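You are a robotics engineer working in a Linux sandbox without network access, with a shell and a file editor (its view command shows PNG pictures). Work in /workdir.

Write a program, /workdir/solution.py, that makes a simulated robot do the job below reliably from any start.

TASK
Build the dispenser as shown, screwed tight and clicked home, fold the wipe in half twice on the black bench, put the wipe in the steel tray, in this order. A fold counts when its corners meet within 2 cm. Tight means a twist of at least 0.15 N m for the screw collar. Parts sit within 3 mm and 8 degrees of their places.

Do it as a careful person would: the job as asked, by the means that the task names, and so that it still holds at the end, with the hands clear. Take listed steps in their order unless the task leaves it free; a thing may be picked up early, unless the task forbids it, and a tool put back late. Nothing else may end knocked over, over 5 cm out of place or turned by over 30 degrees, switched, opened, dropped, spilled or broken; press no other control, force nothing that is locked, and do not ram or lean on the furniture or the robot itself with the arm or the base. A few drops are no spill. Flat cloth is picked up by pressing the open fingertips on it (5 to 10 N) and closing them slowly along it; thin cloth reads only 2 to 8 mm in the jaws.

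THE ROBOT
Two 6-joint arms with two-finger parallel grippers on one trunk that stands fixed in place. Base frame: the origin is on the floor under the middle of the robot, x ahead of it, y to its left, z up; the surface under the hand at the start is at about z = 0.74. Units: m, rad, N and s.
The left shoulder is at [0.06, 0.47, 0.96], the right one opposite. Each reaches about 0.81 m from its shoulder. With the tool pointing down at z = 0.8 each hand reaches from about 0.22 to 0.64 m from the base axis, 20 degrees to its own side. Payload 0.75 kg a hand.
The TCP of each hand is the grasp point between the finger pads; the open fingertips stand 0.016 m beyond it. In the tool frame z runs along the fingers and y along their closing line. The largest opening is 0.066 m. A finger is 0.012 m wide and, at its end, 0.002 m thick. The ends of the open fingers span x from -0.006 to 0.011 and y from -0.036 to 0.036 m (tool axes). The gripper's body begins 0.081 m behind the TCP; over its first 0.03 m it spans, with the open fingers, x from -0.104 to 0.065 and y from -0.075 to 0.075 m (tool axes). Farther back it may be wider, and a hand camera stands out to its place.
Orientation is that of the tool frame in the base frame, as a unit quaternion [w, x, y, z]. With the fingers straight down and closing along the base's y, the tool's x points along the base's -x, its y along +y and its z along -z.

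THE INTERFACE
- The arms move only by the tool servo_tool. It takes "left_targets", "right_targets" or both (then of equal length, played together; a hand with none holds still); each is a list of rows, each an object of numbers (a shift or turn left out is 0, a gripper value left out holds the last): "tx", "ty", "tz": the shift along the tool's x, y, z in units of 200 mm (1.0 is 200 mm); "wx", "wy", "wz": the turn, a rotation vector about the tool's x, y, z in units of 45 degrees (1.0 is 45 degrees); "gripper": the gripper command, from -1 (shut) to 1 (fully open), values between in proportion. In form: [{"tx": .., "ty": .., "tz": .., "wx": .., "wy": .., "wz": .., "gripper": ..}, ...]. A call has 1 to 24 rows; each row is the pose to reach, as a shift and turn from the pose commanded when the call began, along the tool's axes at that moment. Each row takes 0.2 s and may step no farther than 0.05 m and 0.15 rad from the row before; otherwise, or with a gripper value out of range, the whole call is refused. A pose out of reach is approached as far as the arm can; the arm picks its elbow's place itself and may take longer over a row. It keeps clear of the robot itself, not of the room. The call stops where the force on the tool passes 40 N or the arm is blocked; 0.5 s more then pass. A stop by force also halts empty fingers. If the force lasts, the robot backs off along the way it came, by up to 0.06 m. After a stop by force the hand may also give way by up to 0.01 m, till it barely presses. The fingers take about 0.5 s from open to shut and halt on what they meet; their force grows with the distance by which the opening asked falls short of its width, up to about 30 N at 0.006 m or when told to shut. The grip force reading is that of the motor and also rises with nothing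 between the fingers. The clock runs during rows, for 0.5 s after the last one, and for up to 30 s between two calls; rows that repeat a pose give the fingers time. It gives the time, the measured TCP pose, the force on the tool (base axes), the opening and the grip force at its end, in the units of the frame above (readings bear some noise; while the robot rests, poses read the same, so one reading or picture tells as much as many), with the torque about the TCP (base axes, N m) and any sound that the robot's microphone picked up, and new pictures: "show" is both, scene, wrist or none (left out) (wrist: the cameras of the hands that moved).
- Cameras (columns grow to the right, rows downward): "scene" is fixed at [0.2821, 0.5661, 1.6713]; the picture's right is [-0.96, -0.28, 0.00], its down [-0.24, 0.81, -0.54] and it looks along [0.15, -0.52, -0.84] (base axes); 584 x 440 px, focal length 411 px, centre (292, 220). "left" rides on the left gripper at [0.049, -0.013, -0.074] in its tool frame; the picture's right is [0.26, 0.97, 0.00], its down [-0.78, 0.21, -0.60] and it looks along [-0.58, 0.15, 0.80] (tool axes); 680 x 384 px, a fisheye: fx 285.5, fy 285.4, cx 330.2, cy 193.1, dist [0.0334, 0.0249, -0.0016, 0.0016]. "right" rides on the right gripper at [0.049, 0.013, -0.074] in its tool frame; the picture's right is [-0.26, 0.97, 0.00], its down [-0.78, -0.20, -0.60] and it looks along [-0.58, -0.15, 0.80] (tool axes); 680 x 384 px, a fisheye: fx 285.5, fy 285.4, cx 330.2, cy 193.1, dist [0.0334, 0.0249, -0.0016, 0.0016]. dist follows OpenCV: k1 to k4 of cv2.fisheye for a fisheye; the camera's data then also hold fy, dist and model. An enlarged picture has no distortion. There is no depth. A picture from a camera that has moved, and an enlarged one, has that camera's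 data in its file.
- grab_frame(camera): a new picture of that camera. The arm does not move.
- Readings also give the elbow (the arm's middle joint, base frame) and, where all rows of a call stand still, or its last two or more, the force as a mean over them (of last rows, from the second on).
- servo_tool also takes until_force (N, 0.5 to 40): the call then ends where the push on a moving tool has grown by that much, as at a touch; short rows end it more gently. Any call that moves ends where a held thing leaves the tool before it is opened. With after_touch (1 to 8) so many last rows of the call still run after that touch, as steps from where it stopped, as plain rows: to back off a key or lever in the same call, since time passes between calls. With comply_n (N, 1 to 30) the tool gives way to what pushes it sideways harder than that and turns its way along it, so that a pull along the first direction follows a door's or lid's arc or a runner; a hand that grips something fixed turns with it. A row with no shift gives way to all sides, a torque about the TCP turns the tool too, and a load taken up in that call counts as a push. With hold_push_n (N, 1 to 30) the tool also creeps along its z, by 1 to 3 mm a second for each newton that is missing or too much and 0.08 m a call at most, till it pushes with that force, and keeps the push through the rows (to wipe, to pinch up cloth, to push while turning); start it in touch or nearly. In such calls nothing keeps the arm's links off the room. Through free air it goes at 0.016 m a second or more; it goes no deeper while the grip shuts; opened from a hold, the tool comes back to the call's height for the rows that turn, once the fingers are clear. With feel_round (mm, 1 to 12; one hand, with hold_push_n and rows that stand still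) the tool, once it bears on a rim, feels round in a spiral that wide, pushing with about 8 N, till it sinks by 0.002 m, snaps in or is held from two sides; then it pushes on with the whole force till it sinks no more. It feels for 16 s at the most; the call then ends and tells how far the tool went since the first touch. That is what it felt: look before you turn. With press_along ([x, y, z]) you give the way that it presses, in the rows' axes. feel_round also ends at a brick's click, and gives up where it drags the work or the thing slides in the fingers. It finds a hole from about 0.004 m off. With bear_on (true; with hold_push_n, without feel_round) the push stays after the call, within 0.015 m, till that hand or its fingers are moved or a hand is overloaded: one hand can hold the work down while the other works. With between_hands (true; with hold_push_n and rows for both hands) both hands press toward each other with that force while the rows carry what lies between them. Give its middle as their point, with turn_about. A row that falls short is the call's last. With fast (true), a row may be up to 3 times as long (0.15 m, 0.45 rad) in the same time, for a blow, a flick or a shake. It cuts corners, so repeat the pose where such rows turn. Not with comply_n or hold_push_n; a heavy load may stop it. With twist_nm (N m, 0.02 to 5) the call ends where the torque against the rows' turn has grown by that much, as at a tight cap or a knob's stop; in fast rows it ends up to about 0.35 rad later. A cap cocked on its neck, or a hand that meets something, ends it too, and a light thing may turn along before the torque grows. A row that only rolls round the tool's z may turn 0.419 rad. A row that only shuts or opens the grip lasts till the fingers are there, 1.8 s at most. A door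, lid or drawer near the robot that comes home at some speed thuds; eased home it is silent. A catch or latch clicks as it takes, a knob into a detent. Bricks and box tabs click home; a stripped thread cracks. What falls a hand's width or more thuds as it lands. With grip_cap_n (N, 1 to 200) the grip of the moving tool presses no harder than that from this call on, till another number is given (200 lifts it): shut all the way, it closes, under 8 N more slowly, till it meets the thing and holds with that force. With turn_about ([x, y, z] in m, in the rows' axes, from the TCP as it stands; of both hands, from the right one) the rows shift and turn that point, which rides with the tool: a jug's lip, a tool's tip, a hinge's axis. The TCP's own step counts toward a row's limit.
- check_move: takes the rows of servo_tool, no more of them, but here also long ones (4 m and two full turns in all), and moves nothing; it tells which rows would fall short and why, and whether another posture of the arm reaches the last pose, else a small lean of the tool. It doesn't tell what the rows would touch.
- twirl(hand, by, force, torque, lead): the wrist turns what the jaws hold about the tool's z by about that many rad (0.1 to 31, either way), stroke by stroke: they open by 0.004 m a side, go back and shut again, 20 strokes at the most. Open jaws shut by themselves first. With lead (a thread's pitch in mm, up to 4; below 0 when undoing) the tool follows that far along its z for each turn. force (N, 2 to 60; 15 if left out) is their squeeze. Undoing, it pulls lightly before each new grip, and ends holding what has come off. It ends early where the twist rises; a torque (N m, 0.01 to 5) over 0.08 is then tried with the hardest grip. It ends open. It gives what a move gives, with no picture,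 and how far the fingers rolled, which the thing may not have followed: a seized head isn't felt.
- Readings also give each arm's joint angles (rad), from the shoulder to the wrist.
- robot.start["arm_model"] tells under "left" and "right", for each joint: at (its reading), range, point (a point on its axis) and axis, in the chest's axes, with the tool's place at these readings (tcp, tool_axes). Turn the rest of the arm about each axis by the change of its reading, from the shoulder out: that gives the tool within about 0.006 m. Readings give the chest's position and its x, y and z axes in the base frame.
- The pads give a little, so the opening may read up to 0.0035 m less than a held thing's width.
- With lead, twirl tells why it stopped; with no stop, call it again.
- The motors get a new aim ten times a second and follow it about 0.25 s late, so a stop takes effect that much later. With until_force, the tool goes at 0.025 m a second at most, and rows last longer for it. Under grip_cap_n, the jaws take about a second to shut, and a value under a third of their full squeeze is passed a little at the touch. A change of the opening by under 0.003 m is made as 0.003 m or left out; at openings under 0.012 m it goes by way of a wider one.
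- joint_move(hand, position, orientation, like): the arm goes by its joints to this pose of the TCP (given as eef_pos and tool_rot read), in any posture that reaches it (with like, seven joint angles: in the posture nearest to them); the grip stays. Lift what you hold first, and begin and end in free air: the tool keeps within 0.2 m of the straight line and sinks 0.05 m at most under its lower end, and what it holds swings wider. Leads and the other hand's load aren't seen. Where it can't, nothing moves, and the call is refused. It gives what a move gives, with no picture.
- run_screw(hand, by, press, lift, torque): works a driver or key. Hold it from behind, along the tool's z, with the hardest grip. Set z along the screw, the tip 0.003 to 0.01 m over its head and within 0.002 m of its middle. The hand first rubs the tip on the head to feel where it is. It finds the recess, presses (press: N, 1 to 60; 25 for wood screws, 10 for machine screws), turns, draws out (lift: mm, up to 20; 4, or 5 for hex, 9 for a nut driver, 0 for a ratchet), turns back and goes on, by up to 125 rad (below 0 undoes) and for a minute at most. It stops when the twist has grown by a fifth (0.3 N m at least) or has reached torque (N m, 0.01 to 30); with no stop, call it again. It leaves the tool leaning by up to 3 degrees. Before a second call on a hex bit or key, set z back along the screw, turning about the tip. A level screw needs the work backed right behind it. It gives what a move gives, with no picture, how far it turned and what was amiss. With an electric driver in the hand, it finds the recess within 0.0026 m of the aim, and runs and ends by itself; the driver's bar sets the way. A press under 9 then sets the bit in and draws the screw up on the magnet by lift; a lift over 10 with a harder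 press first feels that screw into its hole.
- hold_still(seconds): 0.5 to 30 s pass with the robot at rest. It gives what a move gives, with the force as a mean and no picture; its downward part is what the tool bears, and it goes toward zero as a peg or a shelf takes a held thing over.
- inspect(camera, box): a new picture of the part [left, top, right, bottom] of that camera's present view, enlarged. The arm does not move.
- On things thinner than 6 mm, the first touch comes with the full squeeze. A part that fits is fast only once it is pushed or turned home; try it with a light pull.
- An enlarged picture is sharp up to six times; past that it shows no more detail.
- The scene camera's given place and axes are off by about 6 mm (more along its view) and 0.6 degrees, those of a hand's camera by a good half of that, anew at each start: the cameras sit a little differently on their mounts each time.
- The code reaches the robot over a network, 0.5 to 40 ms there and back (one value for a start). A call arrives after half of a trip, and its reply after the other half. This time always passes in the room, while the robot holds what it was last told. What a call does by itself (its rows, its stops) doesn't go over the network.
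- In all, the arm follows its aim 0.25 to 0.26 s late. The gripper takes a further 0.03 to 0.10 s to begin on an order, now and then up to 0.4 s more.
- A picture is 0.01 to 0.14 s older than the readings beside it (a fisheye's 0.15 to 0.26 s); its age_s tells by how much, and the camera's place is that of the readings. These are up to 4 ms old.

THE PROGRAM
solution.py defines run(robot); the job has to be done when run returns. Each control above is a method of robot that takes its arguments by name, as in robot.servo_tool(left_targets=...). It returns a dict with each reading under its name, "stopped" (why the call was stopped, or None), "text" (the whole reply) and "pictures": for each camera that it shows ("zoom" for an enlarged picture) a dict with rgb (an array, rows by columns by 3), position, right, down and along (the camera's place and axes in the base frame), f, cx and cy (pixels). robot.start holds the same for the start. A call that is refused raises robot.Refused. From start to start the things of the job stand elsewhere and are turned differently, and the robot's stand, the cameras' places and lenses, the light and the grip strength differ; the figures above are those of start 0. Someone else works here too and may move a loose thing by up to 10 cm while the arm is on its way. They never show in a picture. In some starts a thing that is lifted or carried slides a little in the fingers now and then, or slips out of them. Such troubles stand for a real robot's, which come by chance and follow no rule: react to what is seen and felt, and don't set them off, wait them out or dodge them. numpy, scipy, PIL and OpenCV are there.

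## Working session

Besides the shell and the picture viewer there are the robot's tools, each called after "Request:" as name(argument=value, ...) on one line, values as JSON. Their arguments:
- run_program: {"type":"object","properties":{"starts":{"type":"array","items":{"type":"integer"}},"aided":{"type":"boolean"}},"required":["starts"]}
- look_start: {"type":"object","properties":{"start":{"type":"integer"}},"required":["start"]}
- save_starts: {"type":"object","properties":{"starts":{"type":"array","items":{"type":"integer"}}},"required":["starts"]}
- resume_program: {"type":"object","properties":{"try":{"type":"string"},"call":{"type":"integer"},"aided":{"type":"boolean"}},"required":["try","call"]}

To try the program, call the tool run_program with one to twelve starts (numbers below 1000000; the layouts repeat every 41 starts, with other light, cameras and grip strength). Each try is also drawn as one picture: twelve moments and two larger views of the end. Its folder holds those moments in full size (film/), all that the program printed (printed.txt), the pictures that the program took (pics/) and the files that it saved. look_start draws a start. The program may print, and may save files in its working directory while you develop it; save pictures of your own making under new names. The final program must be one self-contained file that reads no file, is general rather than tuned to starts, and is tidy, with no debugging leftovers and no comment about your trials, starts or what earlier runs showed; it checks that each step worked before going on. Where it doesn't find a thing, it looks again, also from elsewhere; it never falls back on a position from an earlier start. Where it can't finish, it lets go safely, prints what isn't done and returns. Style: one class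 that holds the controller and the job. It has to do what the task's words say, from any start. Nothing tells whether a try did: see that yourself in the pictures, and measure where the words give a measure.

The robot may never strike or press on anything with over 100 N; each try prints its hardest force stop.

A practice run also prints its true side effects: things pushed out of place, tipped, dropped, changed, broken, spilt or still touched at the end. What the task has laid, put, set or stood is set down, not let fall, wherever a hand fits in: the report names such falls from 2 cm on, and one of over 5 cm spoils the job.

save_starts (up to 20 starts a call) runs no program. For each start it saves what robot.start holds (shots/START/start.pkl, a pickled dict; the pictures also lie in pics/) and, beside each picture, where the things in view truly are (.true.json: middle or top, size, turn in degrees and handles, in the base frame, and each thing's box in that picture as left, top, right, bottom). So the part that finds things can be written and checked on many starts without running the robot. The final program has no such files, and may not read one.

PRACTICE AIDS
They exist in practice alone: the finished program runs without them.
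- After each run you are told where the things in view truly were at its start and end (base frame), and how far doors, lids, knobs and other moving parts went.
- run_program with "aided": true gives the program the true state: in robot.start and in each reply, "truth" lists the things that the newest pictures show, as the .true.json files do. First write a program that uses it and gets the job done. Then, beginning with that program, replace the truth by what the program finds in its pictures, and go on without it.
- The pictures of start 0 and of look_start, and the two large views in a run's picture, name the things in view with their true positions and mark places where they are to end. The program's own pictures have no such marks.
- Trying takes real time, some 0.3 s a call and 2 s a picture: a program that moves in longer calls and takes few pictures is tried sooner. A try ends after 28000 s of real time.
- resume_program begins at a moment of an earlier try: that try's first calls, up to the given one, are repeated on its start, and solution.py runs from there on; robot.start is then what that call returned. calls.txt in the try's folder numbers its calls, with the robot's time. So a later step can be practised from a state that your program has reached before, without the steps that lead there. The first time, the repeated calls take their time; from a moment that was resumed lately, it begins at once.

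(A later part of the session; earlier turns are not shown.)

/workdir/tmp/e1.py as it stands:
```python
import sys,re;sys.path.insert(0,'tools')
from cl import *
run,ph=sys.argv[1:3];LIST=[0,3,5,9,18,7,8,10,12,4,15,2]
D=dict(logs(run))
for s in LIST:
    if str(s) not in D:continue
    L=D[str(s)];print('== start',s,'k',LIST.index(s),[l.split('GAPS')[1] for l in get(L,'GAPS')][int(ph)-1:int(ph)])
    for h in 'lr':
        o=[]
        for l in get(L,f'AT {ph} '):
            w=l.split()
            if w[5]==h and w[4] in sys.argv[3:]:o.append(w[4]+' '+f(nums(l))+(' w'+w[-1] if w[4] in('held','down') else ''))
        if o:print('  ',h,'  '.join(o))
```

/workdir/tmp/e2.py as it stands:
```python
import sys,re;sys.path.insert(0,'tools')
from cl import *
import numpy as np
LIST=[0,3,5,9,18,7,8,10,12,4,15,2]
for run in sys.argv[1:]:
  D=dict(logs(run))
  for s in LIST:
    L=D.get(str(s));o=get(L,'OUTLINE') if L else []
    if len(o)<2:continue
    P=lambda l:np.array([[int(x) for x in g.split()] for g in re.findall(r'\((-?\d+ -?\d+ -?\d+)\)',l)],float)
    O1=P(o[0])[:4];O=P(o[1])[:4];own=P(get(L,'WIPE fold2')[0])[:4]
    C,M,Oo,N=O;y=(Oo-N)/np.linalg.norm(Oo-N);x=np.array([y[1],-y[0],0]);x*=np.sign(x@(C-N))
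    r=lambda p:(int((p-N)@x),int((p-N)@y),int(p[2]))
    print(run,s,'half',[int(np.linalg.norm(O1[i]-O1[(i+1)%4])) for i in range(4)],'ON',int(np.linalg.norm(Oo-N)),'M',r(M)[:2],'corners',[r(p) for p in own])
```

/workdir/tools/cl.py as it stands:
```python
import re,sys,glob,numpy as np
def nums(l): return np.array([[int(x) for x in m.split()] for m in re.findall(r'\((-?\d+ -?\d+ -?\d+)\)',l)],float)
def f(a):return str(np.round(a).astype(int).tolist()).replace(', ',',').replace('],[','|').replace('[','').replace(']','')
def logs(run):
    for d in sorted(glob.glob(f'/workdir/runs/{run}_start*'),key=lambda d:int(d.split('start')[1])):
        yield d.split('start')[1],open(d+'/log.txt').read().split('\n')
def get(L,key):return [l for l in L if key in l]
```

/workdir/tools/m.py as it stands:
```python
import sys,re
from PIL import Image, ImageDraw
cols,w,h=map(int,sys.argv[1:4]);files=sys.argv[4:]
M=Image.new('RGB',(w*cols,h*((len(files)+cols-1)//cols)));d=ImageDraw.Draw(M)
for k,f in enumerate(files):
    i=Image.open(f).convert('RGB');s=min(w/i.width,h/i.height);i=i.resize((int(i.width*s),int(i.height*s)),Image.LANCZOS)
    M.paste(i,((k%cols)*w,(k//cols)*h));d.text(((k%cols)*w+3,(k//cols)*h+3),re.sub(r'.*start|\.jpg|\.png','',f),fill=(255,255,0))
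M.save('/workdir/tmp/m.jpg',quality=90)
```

Request:
run_program(starts=[0,3,5,9,18,7,8,10,12,4,15,2], aided=true)

```text
start 0: the program ran to its end; ended at 243 s after 149 calls; force stops 0; side effects: none; picture: runs/028_start0/film.png
truly, at the start (base frame, m): dispenser bottle middle [0.59, 0.209, 0.783], turned -68.0 degrees; dispenser pump middle [0.66, 0.358, 0.752], turned 157.0 degrees; travel lock sleeve middle [0.44, 0.381, 0.752], turned -84.0 degrees; screw collar middle [0.506, 0.38, 0.747], turned -166.0 degrees; pump dish middle [0.322, 0.244, 0.75], turned 137.0 degrees; dust cover middle [0.355, 0.378, 0.747], turned -147.0 degrees; wipe middle [0.456, -0.036, 0.74], its own corners [[0.306, 0.127, 0.741], [0.294, -0.175, 0.741], [0.597, -0.193, 0.741], [0.609, 0.11, 0.741]], 100% lying open; black bench top [0.602, 0.0, 0.74], turned -90.0 degrees; tray top [0.46, -0.335, 0.744], turned -90.0 degrees; steel tray middle [0.46, -0.335, 0.751], turned -90.0 degrees; pump stand middle [0.585, 0.39, 0.779], turned -90.0 degrees
truly, at the end (base frame, m): dispenser bottle middle [0.59, 0.209, 0.783], turned -68.0 degrees; dispenser pump middle [0.66, 0.358, 0.752], turned 157.0 degrees; travel lock sleeve middle [0.44, 0.381, 0.752], turned -84.0 degrees; screw collar middle [0.506, 0.38, 0.747], turned -166.0 degrees; pump dish middle [0.322, 0.244, 0.75], turned 137.0 degrees; dust cover middle [0.355, 0.378, 0.747], turned -147.0 degrees; wipe middle [0.485, -0.277, 0.754], its own corners [[0.467, -0.138, 0.741], [0.403, -0.309, 0.75], [0.393, -0.296, 0.753], [0.475, -0.153, 0.741]], 39% lying open; black bench top [0.602, 0.0, 0.74], turned -90.0 degrees; tray top [0.46, -0.335, 0.744], turned -90.0 degrees; steel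 tray middle [0.46, -0.335, 0.751], turned -90.0 degrees; pump stand middle [0.585, 0.39, 0.779], turned -90.0 degrees

start 3: the program ran to its end; ended at 267 s after 166 calls; force stops 1, the hardest at 40 N; side effects: none; picture: runs/028_start3/film.png
truly, at the start (base frame, m): dispenser bottle middle [0.486, 0.415, 0.783], turned -89.0 degrees; dispenser pump middle [0.337, 0.498, 0.752], turned -64.0 degrees; travel lock sleeve middle [0.341, 0.177, 0.752], turned 51.0 degrees; screw collar middle [0.372, 0.236, 0.747], turned 82.0 degrees; pump dish middle [0.353, 0.363, 0.75], turned -86.0 degrees; dust cover middle [0.573, 0.193, 0.747], turned -78.0 degrees; wipe middle [0.487, -0.019, 0.74], its own corners [[0.327, 0.135, 0.741], [0.334, -0.167, 0.741], [0.637, -0.167, 0.741], [0.631, 0.136, 0.741]], 100% lying open; black bench top [0.602, 0.0, 0.74], turned -90.0 degrees; tray top [0.46, -0.335, 0.744], turned -90.0 degrees; steel tray middle [0.46, -0.335, 0.751], turned -90.0 degrees; pump stand middle [0.585, 0.39, 0.779], turned -90.0 degrees
truly, at the end (base frame, m): dispenser bottle middle [0.486, 0.415, 0.783], turned -89.0 degrees; dispenser pump middle [0.337, 0.498, 0.752], turned -64.0 degrees; travel lock sleeve middle [0.341, 0.177, 0.752], turned 51.0 degrees; screw collar middle [0.372, 0.236, 0.747], turned 82.0 degrees; pump dish middle [0.353, 0.363, 0.75], turned -86.0 degrees; dust cover middle [0.573, 0.193, 0.747], turned -78.0 degrees; wipe middle [0.473, -0.331, 0.748], its own corners [[0.421, -0.262, 0.746], [0.427, -0.232, 0.748], [0.393, -0.26, 0.753], [0.418, -0.256, 0.745]], 32% lying open; steel tray middle [0.46, -0.335, 0.751], turned -90.0 degrees; pump stand middle [0.585, 0.39, 0.779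], turned -90.0 degrees

start 5: the program ran to its end; ended at 252 s after 156 calls; force stops 0; side effects: none; picture: runs/028_start5/film.png
truly, at the start (base frame, m): dispenser bottle middle [0.329, 0.372, 0.783], turned -122.0 degrees; dispenser pump middle [0.407, 0.229, 0.752], turned 114.0 degrees; travel lock sleeve middle [0.506, 0.435, 0.752], turned -59.0 degrees; screw collar middle [0.55, 0.349, 0.747], turned -7.0 degrees; pump dish middle [0.59, 0.232, 0.75], turned -10.0 degrees; dust cover middle [0.525, 0.525, 0.747], turned 112.0 degrees; wipe middle [0.513, 0.013, 0.74], its own corners [[0.36, 0.174, 0.741], [0.353, -0.129, 0.741], [0.657, -0.141, 0.741], [0.663, 0.161, 0.741]], 100% lying open; black bench top [0.602, 0.05, 0.74], turned -90.0 degrees; tray top [0.46, -0.285, 0.744], turned -90.0 degrees; pump stand middle [0.585, 0.44, 0.779], turned -90.0 degrees; steel tray middle [0.46, -0.285, 0.751], turned -90.0 degrees; dispenser leaflet middle [0.79, 0.221, 0.873], turned -92.0 degrees
truly, at the end (base frame, m): dispenser bottle middle [0.329, 0.372, 0.783], turned -122.0 degrees; dispenser pump middle [0.407, 0.229, 0.752], turned 114.0 degrees; travel lock sleeve middle [0.506, 0.435, 0.752], turned -59.0 degrees; screw collar middle [0.55, 0.349, 0.747], turned -7.0 degrees; dust cover middle [0.525, 0.525, 0.747], turned 112.0 degrees; wipe middle [0.462, -0.278, 0.749], its own corners [[0.382, -0.233, 0.746], [0.433, -0.19, 0.751], [0.413, -0.218, 0.755], [0.386, -0.229, 0.745]], 29% lying open; tray top [0.46, -0.285, 0.744], turned -90.0 degrees; pump stand middle [0.585, 0.44, 0.779], turned -90.0 degrees; steel tray middle [0.46, -0.285, 0.751], turned -90.0 degrees

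start 9: the program ran to its end; ended at 207 s after 143 calls; force stops 1, the hardest at 40 N; side effects: ck wipe is still touched; picture: runs/028_start9/film.png
truly, at the start (base frame, m): dispenser bottle middle [0.397, 0.437, 0.783], turned 77.0 degrees; dispenser pump middle [0.647, 0.467, 0.752], turned 177.0 degrees; travel lock sleeve middle [0.374, 0.291, 0.752], turned 113.0 degrees; screw collar middle [0.312, 0.255, 0.747], turned -141.0 degrees; pump dish middle [0.508, 0.481, 0.75], turned 61.0 degrees; dust cover middle [0.586, 0.316, 0.747], turned 7.0 degrees; wipe middle [0.446, 0.039, 0.74], its own corners [[0.303, 0.209, 0.741], [0.277, -0.092, 0.741], [0.579, -0.124, 0.741], [0.606, 0.177, 0.741]], 100% lying open; black bench top [0.602, 0.05, 0.74], turned -90.0 degrees; tray top [0.46, -0.285, 0.744], turned -90.0 degrees; pump stand middle [0.585, 0.44, 0.779], turned -90.0 degrees; steel tray middle [0.46, -0.285, 0.751], turned -90.0 degrees
truly, at the end (base frame, m): dispenser bottle middle [0.397, 0.437, 0.783], turned 77.0 degrees; dispenser pump middle [0.647, 0.467, 0.752], turned 177.0 degrees; travel lock sleeve middle [0.374, 0.291, 0.752], turned 113.0 degrees; screw collar middle [0.312, 0.255, 0.747], turned -141.0 degrees; pump dish middle [0.508, 0.481, 0.75], turned 61.0 degrees; dust cover middle [0.586, 0.316, 0.747], turned 7.0 degrees; wipe middle [0.372, -0.018, 0.746], its own corners [[0.502, 0.076, 0.741], [0.223, 0.004, 0.734], [0.22, 0.014, 0.724], [0.51, 0.063, 0.741]], 47% lying open; black bench top [0.602, 0.05, 0.74], turned -90.0 degrees; tray top [0.46, -0.285, 0.744], turned -90.0 degrees; steel tray middle [0.46, -0.285, 0.751], turned -90.0 degrees; pump stand middle [0.585, 0.44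, 0.779], turned -90.0 degrees; dispenser leaflet middle [0.771, 0.143, 0.873], turned -78.0 degrees
, line 1863, in fold
    self.pinch(routes)
    ~~~~~~~~~~^^^^^^^^
  File "solution.py", line 1842, in pinch
    raise Mishap("the wipe can't be pinched")
<run_path>.Mishap: the wipe can't be pinched

start 18: the program ran to its end; ended at 275 s after 165 calls; force stops 0; side effects: none; picture: runs/028_start18/film.png
truly, at the start (base frame, m): dispenser bottle middle [0.322, 0.257, 0.783], turned -172.0 degrees; dispenser pump middle [0.417, 0.465, 0.752], turned -24.0 degrees; travel lock sleeve middle [0.468, 0.361, 0.752], turned -152.0 degrees; screw collar middle [0.563, 0.26, 0.747], turned 20.0 degrees; pump dish middle [0.317, 0.403, 0.75], turned -162.0 degrees; dust cover middle [0.545, 0.352, 0.747], turned -69.0 degrees; wipe middle [0.458, 0.003, 0.74], its own corners [[0.298, 0.157, 0.741], [0.304, -0.145, 0.741], [0.608, -0.145, 0.741], [0.602, 0.158, 0.741]], 100% lying open; black bench top [0.552, 0.05, 0.74], turned -90.0 degrees; tray top [0.41, -0.285, 0.744], turned -90.0 degrees; pump stand middle [0.535, 0.44, 0.779], turned -90.0 degrees; steel tray middle [0.41, -0.285, 0.751], turned -90.0 degrees
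truly, at the end (base frame, m): dispenser bottle middle [0.322, 0.257, 0.783], turned -172.0 degrees; dispenser pump middle [0.417, 0.465, 0.752], turned -24.0 degrees; travel lock sleeve middle [0.468, 0.361, 0.752], turned -152.0 degrees; screw collar middle [0.563, 0.26, 0.747], turned 20.0 degrees; pump dish middle [0.317, 0.403, 0.75], turned -162.0 degrees; dust cover middle [0.545, 0.352, 0.747], turned -69.0 degrees; wipe middle [0.408, -0.279, 0.748], its own corners [[0.328, -0.207, 0.747], [0.33, -0.21, 0.753], [0.326, -0.229, 0.75], [0.341, -0.206, 0.745]], 27% lying open; black bench top [0.552, 0.05, 0.74], turned -90.0 degrees; tray top [0.41, -0.285, 0.744], turned -90.0 degrees; pump stand middle [0.535, 0.44, 0.779], turned -90.0 degrees; steel tray middle [0.41, -0.285, 0.751], turned -90.0 degrees

start 7: the program ran to its end; ended at 251 s after 155 calls; force stops 1, the hardest at 40 N; side effects: none; picture: runs/028_start7/film.png
truly, at the start (base frame, m): dispenser bottle middle [0.395, 0.34, 0.783], turned 103.0 degrees; dispenser pump middle [0.371, 0.183, 0.752], turned -102.0 degrees; travel lock sleeve middle [0.324, 0.355, 0.752], turned -128.0 degrees; screw collar middle [0.312, 0.417, 0.747], turned -87.0 degrees; pump dish middle [0.549, 0.177, 0.75], turned -178.0 degrees; dust cover middle [0.549, 0.258, 0.747], turned 163.0 degrees; wipe middle [0.426, -0.006, 0.74], its own corners [[0.261, 0.143, 0.741], [0.277, -0.159, 0.741], [0.581, -0.149, 0.741], [0.565, 0.153, 0.741]], 100% lying open; black bench top [0.602, 0.0, 0.74], turned -90.0 degrees; tray top [0.46, -0.335, 0.744], turned -90.0 degrees; pump stand middle [0.585, 0.39, 0.779], turned -90.0 degrees; steel tray middle [0.46, -0.335, 0.751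], turned -90.0 degrees
truly, at the end (base frame, m): dispenser bottle middle [0.395, 0.34, 0.783], turned 103.0 degrees; dispenser pump middle [0.371, 0.183, 0.752], turned -102.0 degrees; travel lock sleeve middle [0.324, 0.355, 0.752], turned -128.0 degrees; screw collar middle [0.312, 0.417, 0.747], turned -87.0 degrees; pump dish middle [0.549, 0.177, 0.75], turned -178.0 degrees; dust cover middle [0.549, 0.258, 0.747], turned 163.0 degrees; wipe middle [0.47, -0.33, 0.748], its own corners [[0.4, -0.246, 0.755], [0.408, -0.257, 0.759], [0.395, -0.275, 0.755], [0.412, -0.246, 0.746]], 27% lying open; black bench top [0.602, 0.0, 0.74], turned -90.0 degrees; tray top [0.46, -0.335, 0.744], turned -90.0 degrees; steel tray middle [0.46, -0.335, 0.751], turned -90.0 degrees; pump stand middle [0.585, 0.39, 0.779], turned -90.0 degrees

start 8: the program ran to its end; ended at 183 s after 115 calls; force stops 1, the hardest at 40 N; side effects: ck wipe is still touched; picture: runs/028_start8/film.png
truly, at the start (base frame, m): dispenser bottle middle [0.318, 0.523, 0.783], turned 151.0 degrees; dispenser pump middle [0.603, 0.219, 0.752], turned 102.0 degrees; travel lock sleeve middle [0.605, 0.166, 0.752], turned 161.0 degrees; screw collar middle [0.308, 0.219, 0.747], turned 142.0 degrees; pump dish middle [0.623, 0.351, 0.75], turned -85.0 degrees; dust cover middle [0.41, 0.448, 0.747], turned 9.0 degrees; wipe middle [0.386, 0.023, 0.74], its own corners [[0.211, 0.16, 0.741], [0.248, -0.14, 0.741], [0.551, -0.109, 0.741], [0.513, 0.192, 0.741]], 100% lying open; black bench top [0.552, 0.05, 0.74], turned -90.0 degrees; tray top [0.41, -0.285, 0.744], turned -90.0 degrees; steel tray middle [0.41, -0.285, 0.751], turned -90.0 degrees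; pump stand middle [0.535, 0.44, 0.779], turned -90.0 degrees
truly, at the end (base frame, m): dispenser bottle middle [0.318, 0.523, 0.783], turned 151.0 degrees; dispenser pump middle [0.603, 0.219, 0.752], turned 102.0 degrees; travel lock sleeve middle [0.608, 0.177, 0.752], turned 158.0 degrees; screw collar middle [0.308, 0.219, 0.747], turned 142.0 degrees; pump dish middle [0.623, 0.351, 0.75], turned -85.0 degrees; dust cover middle [0.41, 0.448, 0.747], turned 9.0 degrees; wipe middle [0.429, 0.039, 0.759], its own corners [[0.406, 0.181, 0.741], [0.381, 0.062, 0.819], [0.403, -0.079, 0.743], [0.436, 0.182, 0.741]], 36% lying open; black bench top [0.552, 0.05, 0.74], turned -90.0 degrees; steel tray middle [0.41, -0.285, 0.751], turned -90.0 degrees; pump stand middle [0.535, 0.44, 0.779], turned -90.0 degrees; dispenser leaflet middle [0.79, 0.219, 0.873], turned -90.0 degrees
           ~~~~~~~~~~~~^^
Refused: row 1 steps farther than a row can; nothing moved

start 10: the program ran to its end; ended at 289 s after 174 calls; force stops 1, the hardest at 40 N; side effects: none; picture: runs/028_start10/film.png
truly, at the start (base frame, m): dispenser bottle middle [0.302, 0.476, 0.783], turned 58.0 degrees; dispenser pump middle [0.441, 0.232, 0.752], turned 129.0 degrees; travel lock sleeve middle [0.688, 0.432, 0.752], turned -8.0 degrees; screw collar middle [0.253, 0.224, 0.747], turned -118.0 degrees; pump dish middle [0.345, 0.222, 0.75], turned 172.0 degrees; dust cover middle [0.289, 0.317, 0.747], turned -14.0 degrees; wipe middle [0.459, 0.009, 0.74], its own corners [[0.304, 0.168, 0.741], [0.3, -0.134, 0.741], [0.604, -0.144, 0.741], [0.608, 0.159, 0.741]], 100% lying open; black bench top [0.552, 0.05, 0.74], turned -90.0 degrees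; tray top [0.41, -0.285, 0.744], turned -90.0 degrees; pump stand middle [0.535, 0.44, 0.779], turned -90.0 degrees; steel tray middle [0.41, -0.285, 0.751], turned -90.0 degrees
truly, at the end (base frame, m): dispenser bottle middle [0.302, 0.476, 0.783], turned 58.0 degrees; dispenser pump middle [0.441, 0.232, 0.752], turned 129.0 degrees; screw collar middle [0.253, 0.224, 0.747], turned -118.0 degrees; pump dish middle [0.345, 0.222, 0.75], turned 172.0 degrees; dust cover middle [0.289, 0.317, 0.747], turned -14.0 degrees; wipe middle [0.408, -0.28, 0.749], its own corners [[0.328, -0.217, 0.746], [0.335, -0.213, 0.753], [0.317, -0.238, 0.752], [0.338, -0.212, 0.745]], 28% lying open; black bench top [0.552, 0.05, 0.74], turned -90.0 degrees; tray top [0.41, -0.285, 0.744], turned -90.0 degrees; pump stand middle [0.535, 0.44, 0.779], turned -90.0 degrees; steel tray middle [0.41, -0.285, 0.751], turned -90.0 degrees

start 12: the program ran to its end; ended at 174 s after 101 calls; force stops 0; side effects: ck wipe is still touched; picture: runs/028_start12/film.png
truly, at the start (base frame, m): dispenser bottle middle [0.494, 0.25, 0.783], turned -178.0 degrees; dispenser pump middle [0.303, 0.319, 0.752], turned 6.0 degrees; travel lock sleeve middle [0.71, 0.486, 0.752], turned -83.0 degrees; screw collar middle [0.389, 0.546, 0.747], turned -62.0 degrees; pump dish middle [0.483, 0.534, 0.75], turned -106.0 degrees; dust cover middle [0.359, 0.46, 0.747], turned 134.0 degrees; wipe middle [0.375, 0.014, 0.74], its own corners [[0.203, 0.154, 0.741], [0.235, -0.147, 0.741], [0.537, -0.121, 0.741], [0.505, 0.18, 0.741]], 100% lying open; black bench top [0.552, 0.05, 0.74], turned -90.0 degrees; tray top [0.41, -0.285, 0.744], turned -90.0 degrees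; pump stand middle [0.535, 0.44, 0.779], turned -90.0 degrees; steel tray middle [0.41, -0.285, 0.751], turned -90.0 degrees; dispenser leaflet middle [0.75, 0.123, 0.873], turned -95.0 degrees
truly, at the end (base frame, m): dispenser bottle middle [0.494, 0.25, 0.783], turned -178.0 degrees; dispenser pump middle [0.303, 0.319, 0.752], turned 6.0 degrees; travel lock sleeve middle [0.71, 0.486, 0.752], turned -83.0 degrees; screw collar middle [0.389, 0.546, 0.747], turned -62.0 degrees; pump dish middle [0.483, 0.534, 0.75], turned -106.0 degrees; dust cover middle [0.359, 0.46, 0.747], turned 134.0 degrees; wipe middle [0.422, -0.062, 0.764], its own corners [[0.564, -0.038, 0.741], [0.325, -0.085, 0.741], [0.419, -0.154, 0.808], [0.551, -0.049, 0.743]], 33% lying open; black bench top [0.552, 0.05, 0.74], turned -90.0 degrees; tray top [0.409, -0.286, 0.744], turned -90.0 degrees; steel tray middle [0.409, -0.286, 0.751], turned -90.0 degrees; dispenser leaflet middle [0.75, 0.123, 0.873], turned -95.0 degrees
           ~~~~~~~~~~~~^^
Refused: row 3 steps farther than a row can; nothing moved

start 4: the program ran to its end; ended at 231 s after 147 calls; force stops 0; side effects: none; picture: runs/028_start4/film.png
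truly, at the start (base frame, m): dispenser bottle middle [0.492, 0.53, 0.783], turned 21.0 degrees; dispenser pump middle [0.382, 0.297, 0.752], turned -46.0 degrees; travel lock sleeve middle [0.38, 0.53, 0.752], turned 78.0 degrees; screw collar middle [0.569, 0.282, 0.747], turned 9.0 degrees; pump dish middle [0.301, 0.178, 0.75], turned -119.0 degrees; dust cover middle [0.444, 0.419, 0.747], turned -100.0 degrees; wipe middle [0.448, -0.021, 0.74], its own corners [[0.285, 0.129, 0.741], [0.298, -0.173, 0.741], [0.601, -0.166, 0.741], [0.589, 0.137, 0.741]], 100% lying open; black bench top [0.552, 0.0, 0.74], turned -90.0 degrees; tray top [0.41, -0.335, 0.744], turned -90.0 degrees; pump stand middle [0.535, 0.39, 0.779], turned -90.0 degrees; steel tray middle [0.41, -0.335, 0.751], turned -90.0 degrees
truly, at the end (base frame, m): dispenser bottle middle [0.492, 0.53, 0.783], turned 21.0 degrees; dispenser pump middle [0.382, 0.297, 0.752], turned -46.0 degrees; travel lock sleeve middle [0.38, 0.53, 0.752], turned 78.0 degrees; screw collar middle [0.569, 0.282, 0.747], turned 9.0 degrees; pump dish middle [0.301, 0.178, 0.75], turned -119.0 degrees; dust cover middle [0.444, 0.419, 0.747], turned -100.0 degrees; wipe middle [0.421, -0.297, 0.753], its own corners [[0.457, -0.178, 0.742], [0.331, -0.276, 0.749], [0.308, -0.257, 0.745], [0.462, -0.165, 0.741]], 42% lying open; black bench top [0.552, 0.0, 0.74], turned -90.0 degrees; tray top [0.41, -0.335, 0.744], turned -90.0 degrees; steel tray middle [0.41, -0.335, 0.751], turned -90.0 degrees; pump stand middle [0.535, 0.39, 0.779], turned -90.0 degrees

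start 15: the program ran to its end; ended at 294 s after 178 calls; force stops 0; side effects: none; picture: runs/028_start15/film.png
truly, at the start (base frame, m): dispenser bottle middle [0.579, 0.497, 0.783], turned 72.0 degrees; dispenser pump middle [0.358, 0.175, 0.752], turned -93.0 degrees; travel lock sleeve middle [0.395, 0.313, 0.752], turned 155.0 degrees; screw collar middle [0.314, 0.348, 0.747], turned 137.0 degrees; pump dish middle [0.576, 0.187, 0.75], turned -76.0 degrees; dust cover middle [0.688, 0.386, 0.747], turned -114.0 degrees; wipe middle [0.466, -0.054, 0.74], its own corners [[0.3, 0.093, 0.741], [0.319, -0.209, 0.741], [0.622, -0.195, 0.741], [0.603, 0.107, 0.741]], 100% lying open; black bench top [0.602, 0.0, 0.74], turned -90.0 degrees; steel tray middle [0.46, -0.335, 0.751], turned -90.0 degrees; pump stand middle [0.585, 0.39, 0.779], turned -90.0 degrees
truly, at the end (base frame, m): dispenser bottle middle [0.579, 0.497, 0.783], turned 72.0 degrees; dispenser pump middle [0.358, 0.175, 0.752], turned -93.0 degrees; travel lock sleeve middle [0.395, 0.313, 0.752], turned 155.0 degrees; screw collar middle [0.314, 0.348, 0.747], turned 137.0 degrees; pump dish middle [0.576, 0.187, 0.75], turned -76.0 degrees; dust cover middle [0.688, 0.386, 0.747], turned -114.0 degrees; wipe middle [0.453, -0.332, 0.748], its own corners [[0.394, -0.267, 0.746], [0.391, -0.243, 0.751], [0.358, -0.277, 0.75], [0.387, -0.267, 0.745]], 29% lying open; tray top [0.46, -0.335, 0.744], turned -90.0 degrees; steel tray middle [0.46, -0.335, 0.751], turned -90.0 degrees; pump stand middle [0.585, 0.39, 0.779], turned -90.0 degrees

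start 2: the program ran to its end; ended at 254 s after 150 calls; force stops 0; side effects: none; picture: runs/028_start2/film.png
truly, at the start (base frame, m): dispenser bottle middle [0.442, 0.377, 0.783], turned 32.0 degrees; dispenser pump middle [0.581, 0.506, 0.752], turned 17.0 degrees; travel lock sleeve middle [0.431, 0.303, 0.752], turned -151.0 degrees; screw collar middle [0.703, 0.188, 0.747], turned -161.0 degrees; pump dish middle [0.419, 0.2, 0.75], turned -87.0 degrees; dust cover middle [0.746, 0.503, 0.747], turned 3.0 degrees; wipe middle [0.5, -0.026, 0.74], its own corners [[0.323, 0.108, 0.741], [0.365, -0.192, 0.741], [0.667, -0.155, 0.741], [0.625, 0.145, 0.741]], 100% lying open; black bench top [0.652, 0.0, 0.74], turned -90.0 degrees; tray top [0.51, -0.335, 0.744], turned -90.0 degrees; pump stand middle [0.635, 0.39, 0.779], turned -90.0 degrees
truly, at the end (base frame, m): dispenser bottle middle [0.442, 0.377, 0.783], turned 32.0 degrees; dispenser pump middle [0.581, 0.506, 0.752], turned 17.0 degrees; travel lock sleeve middle [0.431, 0.303, 0.752], turned -151.0 degrees; screw collar middle [0.703, 0.188, 0.747], turned -161.0 degrees; pump dish middle [0.419, 0.2, 0.75], turned -87.0 degrees; dust cover middle [0.746, 0.503, 0.747], turned 3.0 degrees; wipe middle [0.511, -0.327, 0.748], its own corners [[0.437, -0.239, 0.751], [0.444, -0.268, 0.748], [0.438, -0.28, 0.76], [0.45, -0.239, 0.745]], 28% lying open; black bench top [0.652, 0.0, 0.74], turned -90.0 degrees; tray top [0.51, -0.335, 0.744], turned -90.0 degrees; steel tray middle [0.51, -0.335, 0.751], turned -90.0 degrees; pump stand middle [0.635, 0.39, 0.779], turned -90.0 degrees
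```

```bash
cd /workdir; python tmp/e1.py 028 2 laid iron2; python tmp/e2.py 028; for r in 028; do for s in 0 3 5 9 18 7 8 10 12 4 15 2; do echo $r $s $(grep -h -E "GAPS|MODE" runs/${r}_start$s/log.txt 2>/dev/null| cut -d' ' -f4- | tr '\n' ' '); done; done; python tools/m.py 6 320 240 $(for s in 0 18 3 7 4 5 15 10 2; do ls runs/028_start$s/t*_iron0.jpg | tail -1;  ls runs/028_start$s/t*_iron2.jpg | tail -1; ls runs/028_start$s/t*_fold2.jpg; done)
```

```text
== start 0 k 0 [' fold2 (53 86 53 14 42 78)']
   l laid 23,15,26|-3,-7,1|38,11,26|82,-20,13|6,3,1
   r laid 215,77,34
== start 3 k 1 [' fold2 (31 27 25 9 24 20)']
   l laid 18,-1,63|4,6,2|-27,5,2|-10,-10,14|-3,3,1  iron2 -11,-1,50|-30,24,2|-61,31,1|-50,9,9|-38,22,1
   r laid 66,9,58  iron2 -9,0,47
== start 5 k 2 [' fold2 (74 41 33 7 67 35)']
   l laid 10,1,59|-4,2,3|-37,58,18|39,27,27|-8,4,1  iron2 -10,-1,52|-5,1,3|-53,59,8|-29,35,7|-11,5,1
   r laid 67,10,56  iron2 -7,0,45
== start 9 k 3 []
== start 18 k 4 [' fold2 (5 10 6 14 17 21)']
   l laid 16,3,64|-2,1,4|2,1,10|11,2,9|-7,16,1  iron2 -10,0,53|-9,5,2|-6,4,5|0,3,6|-13,19,1
   r laid 66,7,56  iron2 -8,-1,49
== start 7 k 5 [' fold2 (17 24 12 14 17 28)']
   l laid 17,-4,57|2,-6,6|14,3,17|22,1,17|2,6,1  iron2 -11,-1,53|-79,32,17
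   r laid 53,9,60  iron2 -7,1,49
== start 8 k 6 []
== start 10 k 7 [' fold2 (14 15 9 11 11 16)']
   l laid 16,-2,61|-2,-1,1|17,12,31|32,7,27|-8,9,1  iron2 -10,-1,51|-38,24,1|-47,30,10|-40,27,15|-43,34,1
   r laid 66,8,56  iron2 -6,2,46
== start 12 k 8 []
== start 4 k 9 [' fold2 (99 120 34 8 106 126)']
   l laid 38,21,51|5,6,2|102,-18,13|-2,4,1
   r laid 256,80,42
== start 15 k 10 [' fold2 (27 40 36 8 26 34)']
   l laid 18,0,63|-7,11,1|-26,3,15|-1,-21,24|-8,5,1  iron2 -11,-1,51|-8,13,1|-30,0,5|-6,-25,15|-6,6,1
   r laid 53,9,59  iron2 -8,1,50
== start 2 k 11 [' fold2 (16 30 17 13 17 34)']
   l laid 18,-3,58|-1,-9,7|12,1,9|28,-2,17|-4,2,1  iron2 -9,0,50|-50,16,6|-35,20,8|-23,15,20|-49,28,1
   r laid 61,6,57  iron2 -5,-1,42
028 0 half [314, 153, 322, 132] ON 165 M (180, 186) corners [(184, 39, 1), (139, 52, 26), (101, 18, 13), (172, 48, 1)]
028 3 half [296, 140, 318, 153] ON 171 M (175, 154) corners [(125, 28, 2), (156, 29, 1), (143, 9, 9), (133, 25, 1)]
028 5 half [304, 142, 319, 143] ON 169 M (159, 181) corners [(124, 19, 3), (165, 81, 8), (144, 55, 7), (129, 24, 1)]
028 18 half [301, 149, 319, 151] ON 157 M (155, 162) corners [(150, 11, 2), (147, 9, 5), (141, 8, 6), (150, 25, 1)]
028 7 half [301, 143, 317, 145] ON 162 M (159, 163) corners [(154, 16, 6), (141, 22, 14), (133, 14, 17), (150, 28, 1)]
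028 10 half [302, 150, 322, 149] ON 160 M (159, 161) corners [(139, 8, 1), (146, 16, 10), (140, 12, 15), (141, 20, 1)]
028 4 half [298, 142, 322, 152] ON 193 M (127, 224) corners [(183, 92, 2), (122, 16, 13), (131, -14, 1), (191, 95, 1)]
028 15 half [296, 137, 317, 150] ON 155 M (173, 140) corners [(140, 23, 1), (164, 12, 5), (142, -14, 15), (138, 16, 1)]
028 2 half [301, 145, 316, 143] ON 155 M (161, 153) corners [(148, 2, 6), (134, 8, 8), (123, 5, 20), (149, 14, 1)]
028 0 hover 0.0050 fold1 (280 288 14 14 282 291) walk 0.0040 fold2 (53 86 53 14 42 78) tray (183 175 17 17 172 165)
028 3 pat 0.0070 fold1 (285 290 8 8 292 297) hover 0.0060 fold2 (31 27 25 9 24 20) tray (31 29 44 7 26 27)
028 5 fold1 (292 294 8 9 296 297) walk 0.0080 fold2 (74 41 33 7 67 35) tray (67 36 35 6 61 31)
028 9 hover 0.0050 fold1 (294 294 12 15 301 302)
028 18 pat 0.0070 fold1 (293 296 3 17 300 302) walk 0.0040 fold2 (5 10 6 14 17 21) tray (7 22 20 13 14 28)
028 7 fold1 (292 298 6 10 296 301) hover 0.0060 fold2 (17 24 12 14 17 28) tray (14 29 23 15 17 35)
028 8 hover 0.0050 fold1 (292 290 8 24 305 302)
028 10 pat 0.0070 fold1 (294 293 4 13 302 301) pat 0.0080 fold2 (14 15 9 11 11 16) tray (11 24 31 11 9 34)
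028 12 fold1 (302 302 3 18 290 290)
028 4 hover 0.0050 fold1 (291 292 15 9 300 301) hover 0.0060 fold2 (99 120 34 8 106 126) tray (160 169 30 14 172 179)
028 15 pat 0.0070 fold1 (293 289 23 9 301 298) walk 0.0080 fold2 (27 40 36 8 26 34) tray (25 38 47 7 25 31)
028 2 fold1 (295 298 4 7 299 302) pat 0.0080 fold2 (16 30 17 13 17 34) tray (30 42 18 14 30 45)
```

View /workdir/tmp/m.jpg

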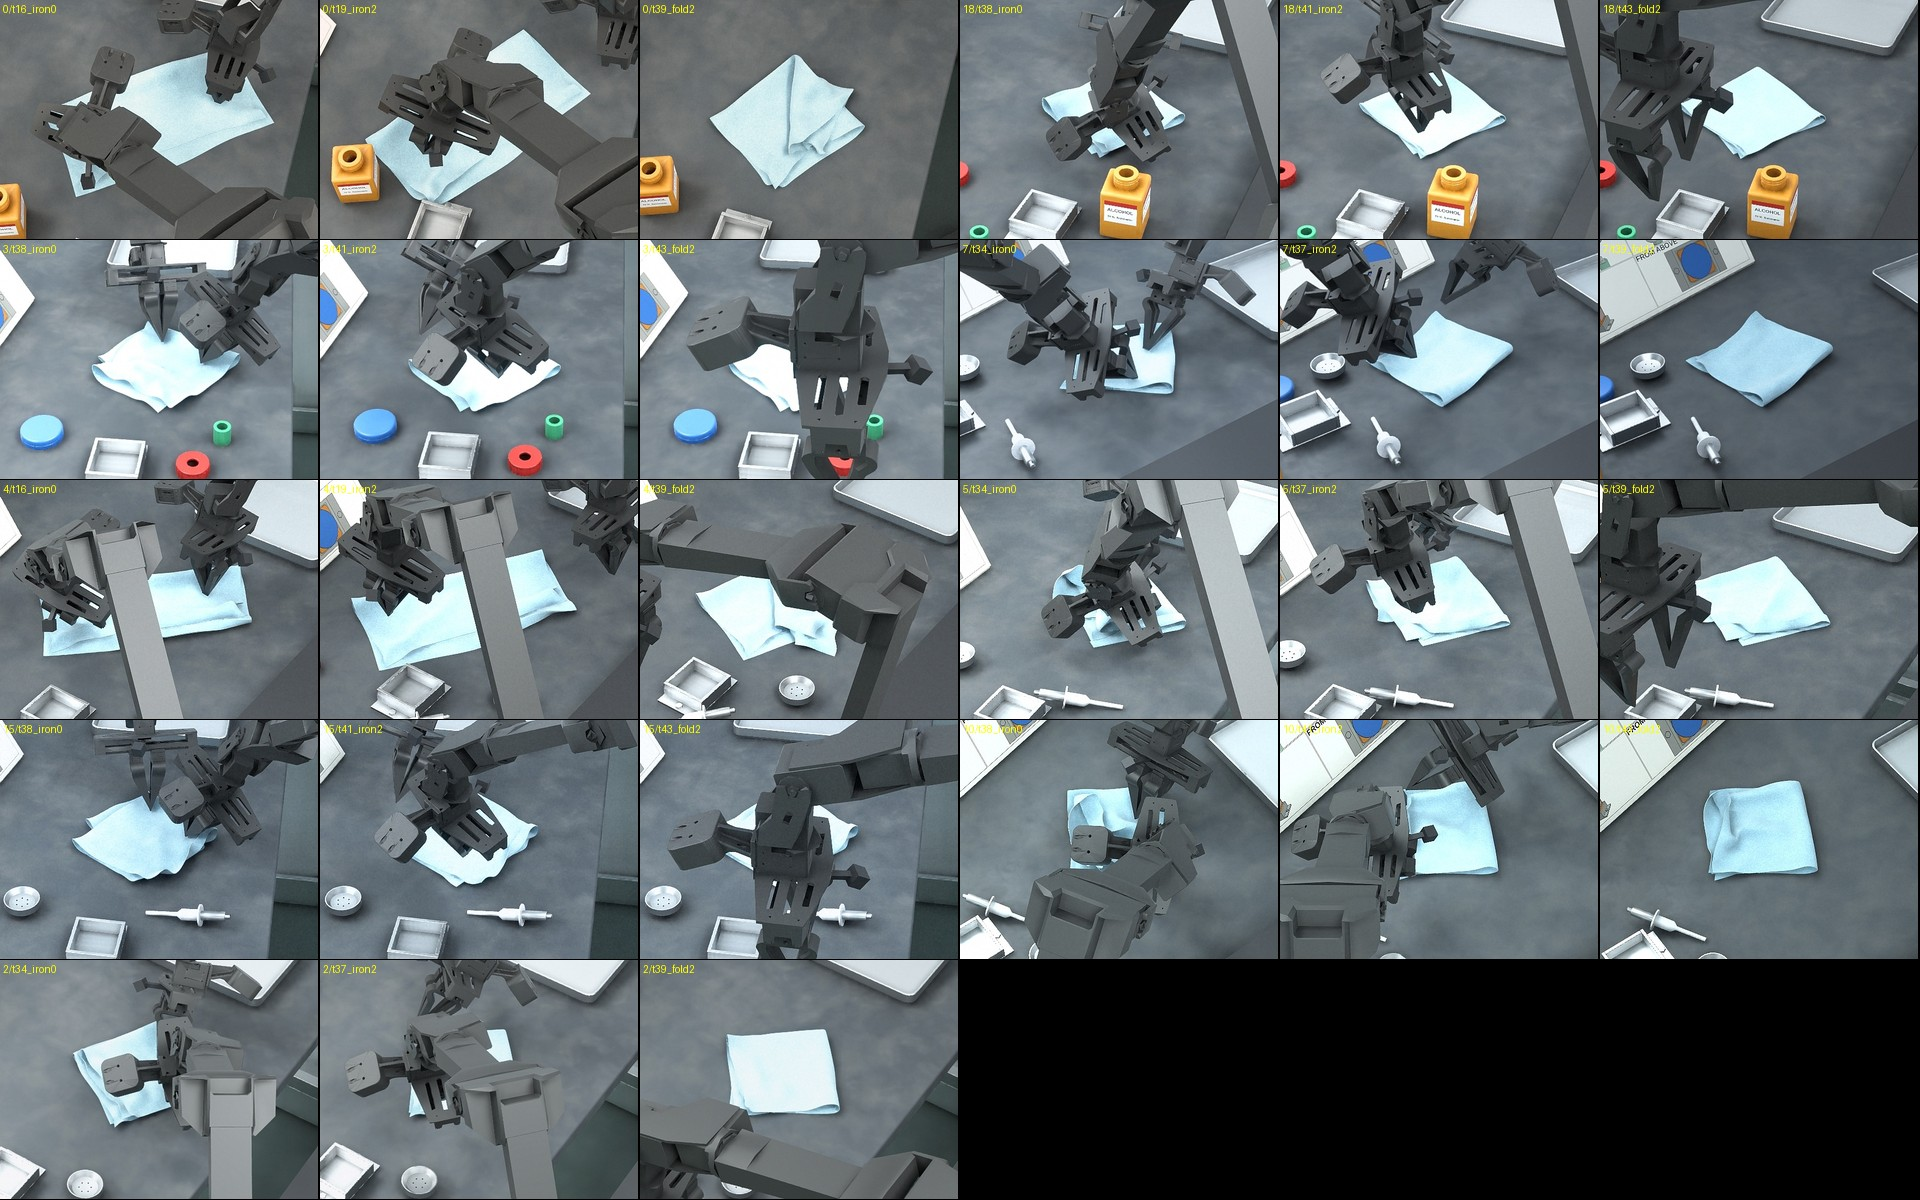

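```bash
cd /workdir && python tmp/e1.py 028 2 set held crease mid down open | grep -v "^   r"; python tools/m.py 8 240 180 $(for s in 3 5 15 18 7 10 2; do for t in fold1 held crease mid down; do ls runs/028_start$s/t*_$t.jpg | tail -$(case $t in held) echo 2;; down) echo 3;; *) echo 1;; esac); done; done)
```

```text
== start 0 k 0 [' fold2 (53 86 53 14 42 78)']
   l set 9,12,6|8,13,3|-1,1,1  held 18,12,35|16,12,36|12,8,29 w1.8  crease 147,-1,82|-4,-3,2|148,-2,82|155,-4,75|5,6,1  mid 96,3,66|-4,-6,2|97,3,68|102,-1,62|4,3,1  down 69,3,31|-3,-7,1|67,4,32|75,3,34|6,4,1 w1.4  open 28,14,27|-3,-7,1|38,11,26|82,-20,13|6,3,1
== start 3 k 1 [' fold2 (31 27 25 9 24 20)']
   l set 9,9,3|5,9,3|0,16,1  held 16,12,35|12,10,39|5,6,24 w2.2  crease 149,6,84|-5,-8,2|152,1,88|160,-2,72|-12,-11,1  mid 99,9,69|6,6,2|102,5,74|113,1,59|-1,3,1  down 30,15,24|2,8,2|30,13,30|49,18,32|-3,3,1 w2.5  open 28,15,22|3,7,2|22,11,35|32,13,45|-3,3,1
== start 5 k 2 [' fold2 (74 41 33 7 67 35)']
   l set 10,9,1|5,23,5|3,17,1  held 17,14,31|20,17,32|13,17,17 w2.5  crease 150,9,84|-14,33,6|147,51,38|153,16,69|-16,28,1  mid 98,12,73|2,16,4|75,45,24|105,16,58|-1,10,1  down 27,15,22|-4,3,3|-38,57,16|41,26,23|-8,4,1 w2.2  open 26,15,21|-4,3,3|-37,57,20|43,29,26|-8,4,1
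== start 9 k 3 []
   l set 8,10,5|7,-1,1|0,13,1  held 14,13,37|18,43,1|14,57,1 w0.0  set 8,10,5|18,43,1|14,57,1  held 17,12,37 w0.0  set 10,9,5  held 15,12,38 w0.0  set 9,9,5  held 15,9,37 w0.0
== start 18 k 4 [' fold2 (5 10 6 14 17 21)']
   l set 8,11,4|4,1,1|2,3,1  held 18,14,34|12,6,32|12,6,31 w1.7  crease 147,6,84|1,-33,2|155,-1,80|155,-1,80|-7,-18,1  mid 98,10,72|5,0,2|107,4,68|107,4,67|-2,15,1  down 28,15,25|-2,1,2|33,13,33|34,13,32|-7,15,1 w1.3  open 27,16,25|-2,1,1|6,5,24|29,9,34|-7,16,1
== start 7 k 5 [' fold2 (17 24 12 14 17 28)']
   l set 9,10,5|6,2,1|0,4,1  held 19,13,34|14,11,31|10,6,30 w1.9  crease 146,4,82|-13,-1,4|151,2,76|155,-2,75|-16,9,1  mid 96,7,65|11,1,4|101,4,62|106,-1,62|8,10,1  down 27,13,22|2,-4,6|31,12,25|33,10,30|2,6,1 w1.5  open 27,12,22|1,-5,5|19,6,22|25,2,20|2,6,1
== start 8 k 6 []
   l set 9,11,1|2,3,1|5,11,1  held 20,9,32|13,3,31|17,7,31 w2.2  crease 144,-26,89|-1,-39,1|153,-31,86|-19,-11,1  mid 119,-14,76|8,-28,1|127,-20,75|-9,0,1
== start 10 k 7 [' fold2 (14 15 9 11 11 16)']
   l set 10,8,5|1,4,1|2,0,1  held 16,11,33|10,7,29|9,6,29 w1.9  crease 148,3,83|-4,-7,1|153,-1,79|155,-2,78|-11,2,1  mid 98,7,68|6,0,1|103,2,65|105,1,64|-2,9,1  down 29,13,23|-3,-1,2|34,13,26|34,13,28|-8,9,1 w1.9  open 29,12,22|-2,-1,1|20,13,31|34,6,24|-8,9,1
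== start 12 k 8 []
   l set 11,11,2  held 21,12,25 w2.5  crease 148,22,82
== start 4 k 9 [' fold2 (99 120 34 8 106 126)']
   l set 10,11,5|1,27,3|0,12,1  held 20,10,34|22,16,30|10,-8,28 w2.2  crease 145,8,85|6,-32,2|143,15,82|156,-8,77|-1,-34,1  mid 94,12,72|5,5,2|91,18,69|108,-3,63|-2,3,1  down 90,5,54|5,6,2|91,8,49|104,-3,65|-2,4,1 w2.2  open 102,0,55|5,6,2|102,-18,13|116,-48,1|-2,4,1
== start 15 k 10 [' fold2 (27 40 36 8 26 34)']
   l set 10,10,4|-1,5,9|4,25,1  held 18,10,34|18,10,32|15,16,18 w2.5  crease 149,12,86|-10,-11,5|149,12,85|153,25,76|-19,-13,1  mid 98,13,71|0,8,5|98,13,71|102,23,57|-6,5,1  down 30,17,25|-7,9,3|28,19,25|39,29,17|-7,5,1 w2.5  open 29,15,24|-7,10,2|-19,10,29|48,13,15|-7,5,1
== start 2 k 11 [' fold2 (16 30 17 13 17 34)']
   l set 10,10,4|3,4,2|0,2,1  held 18,13,30|14,9,35|10,5,27 w2.1  crease 148,4,80|-8,-3,1|152,-2,83|157,-3,74|-12,4,1  mid 98,8,66|5,-1,1|102,2,70|108,-2,63|2,6,1  down 29,14,21|-1,-9,6|28,9,27|38,9,28|-4,2,1 w2.0  open 28,14,21|-1,-9,7|14,0,14|26,5,21|-4,2,1
```

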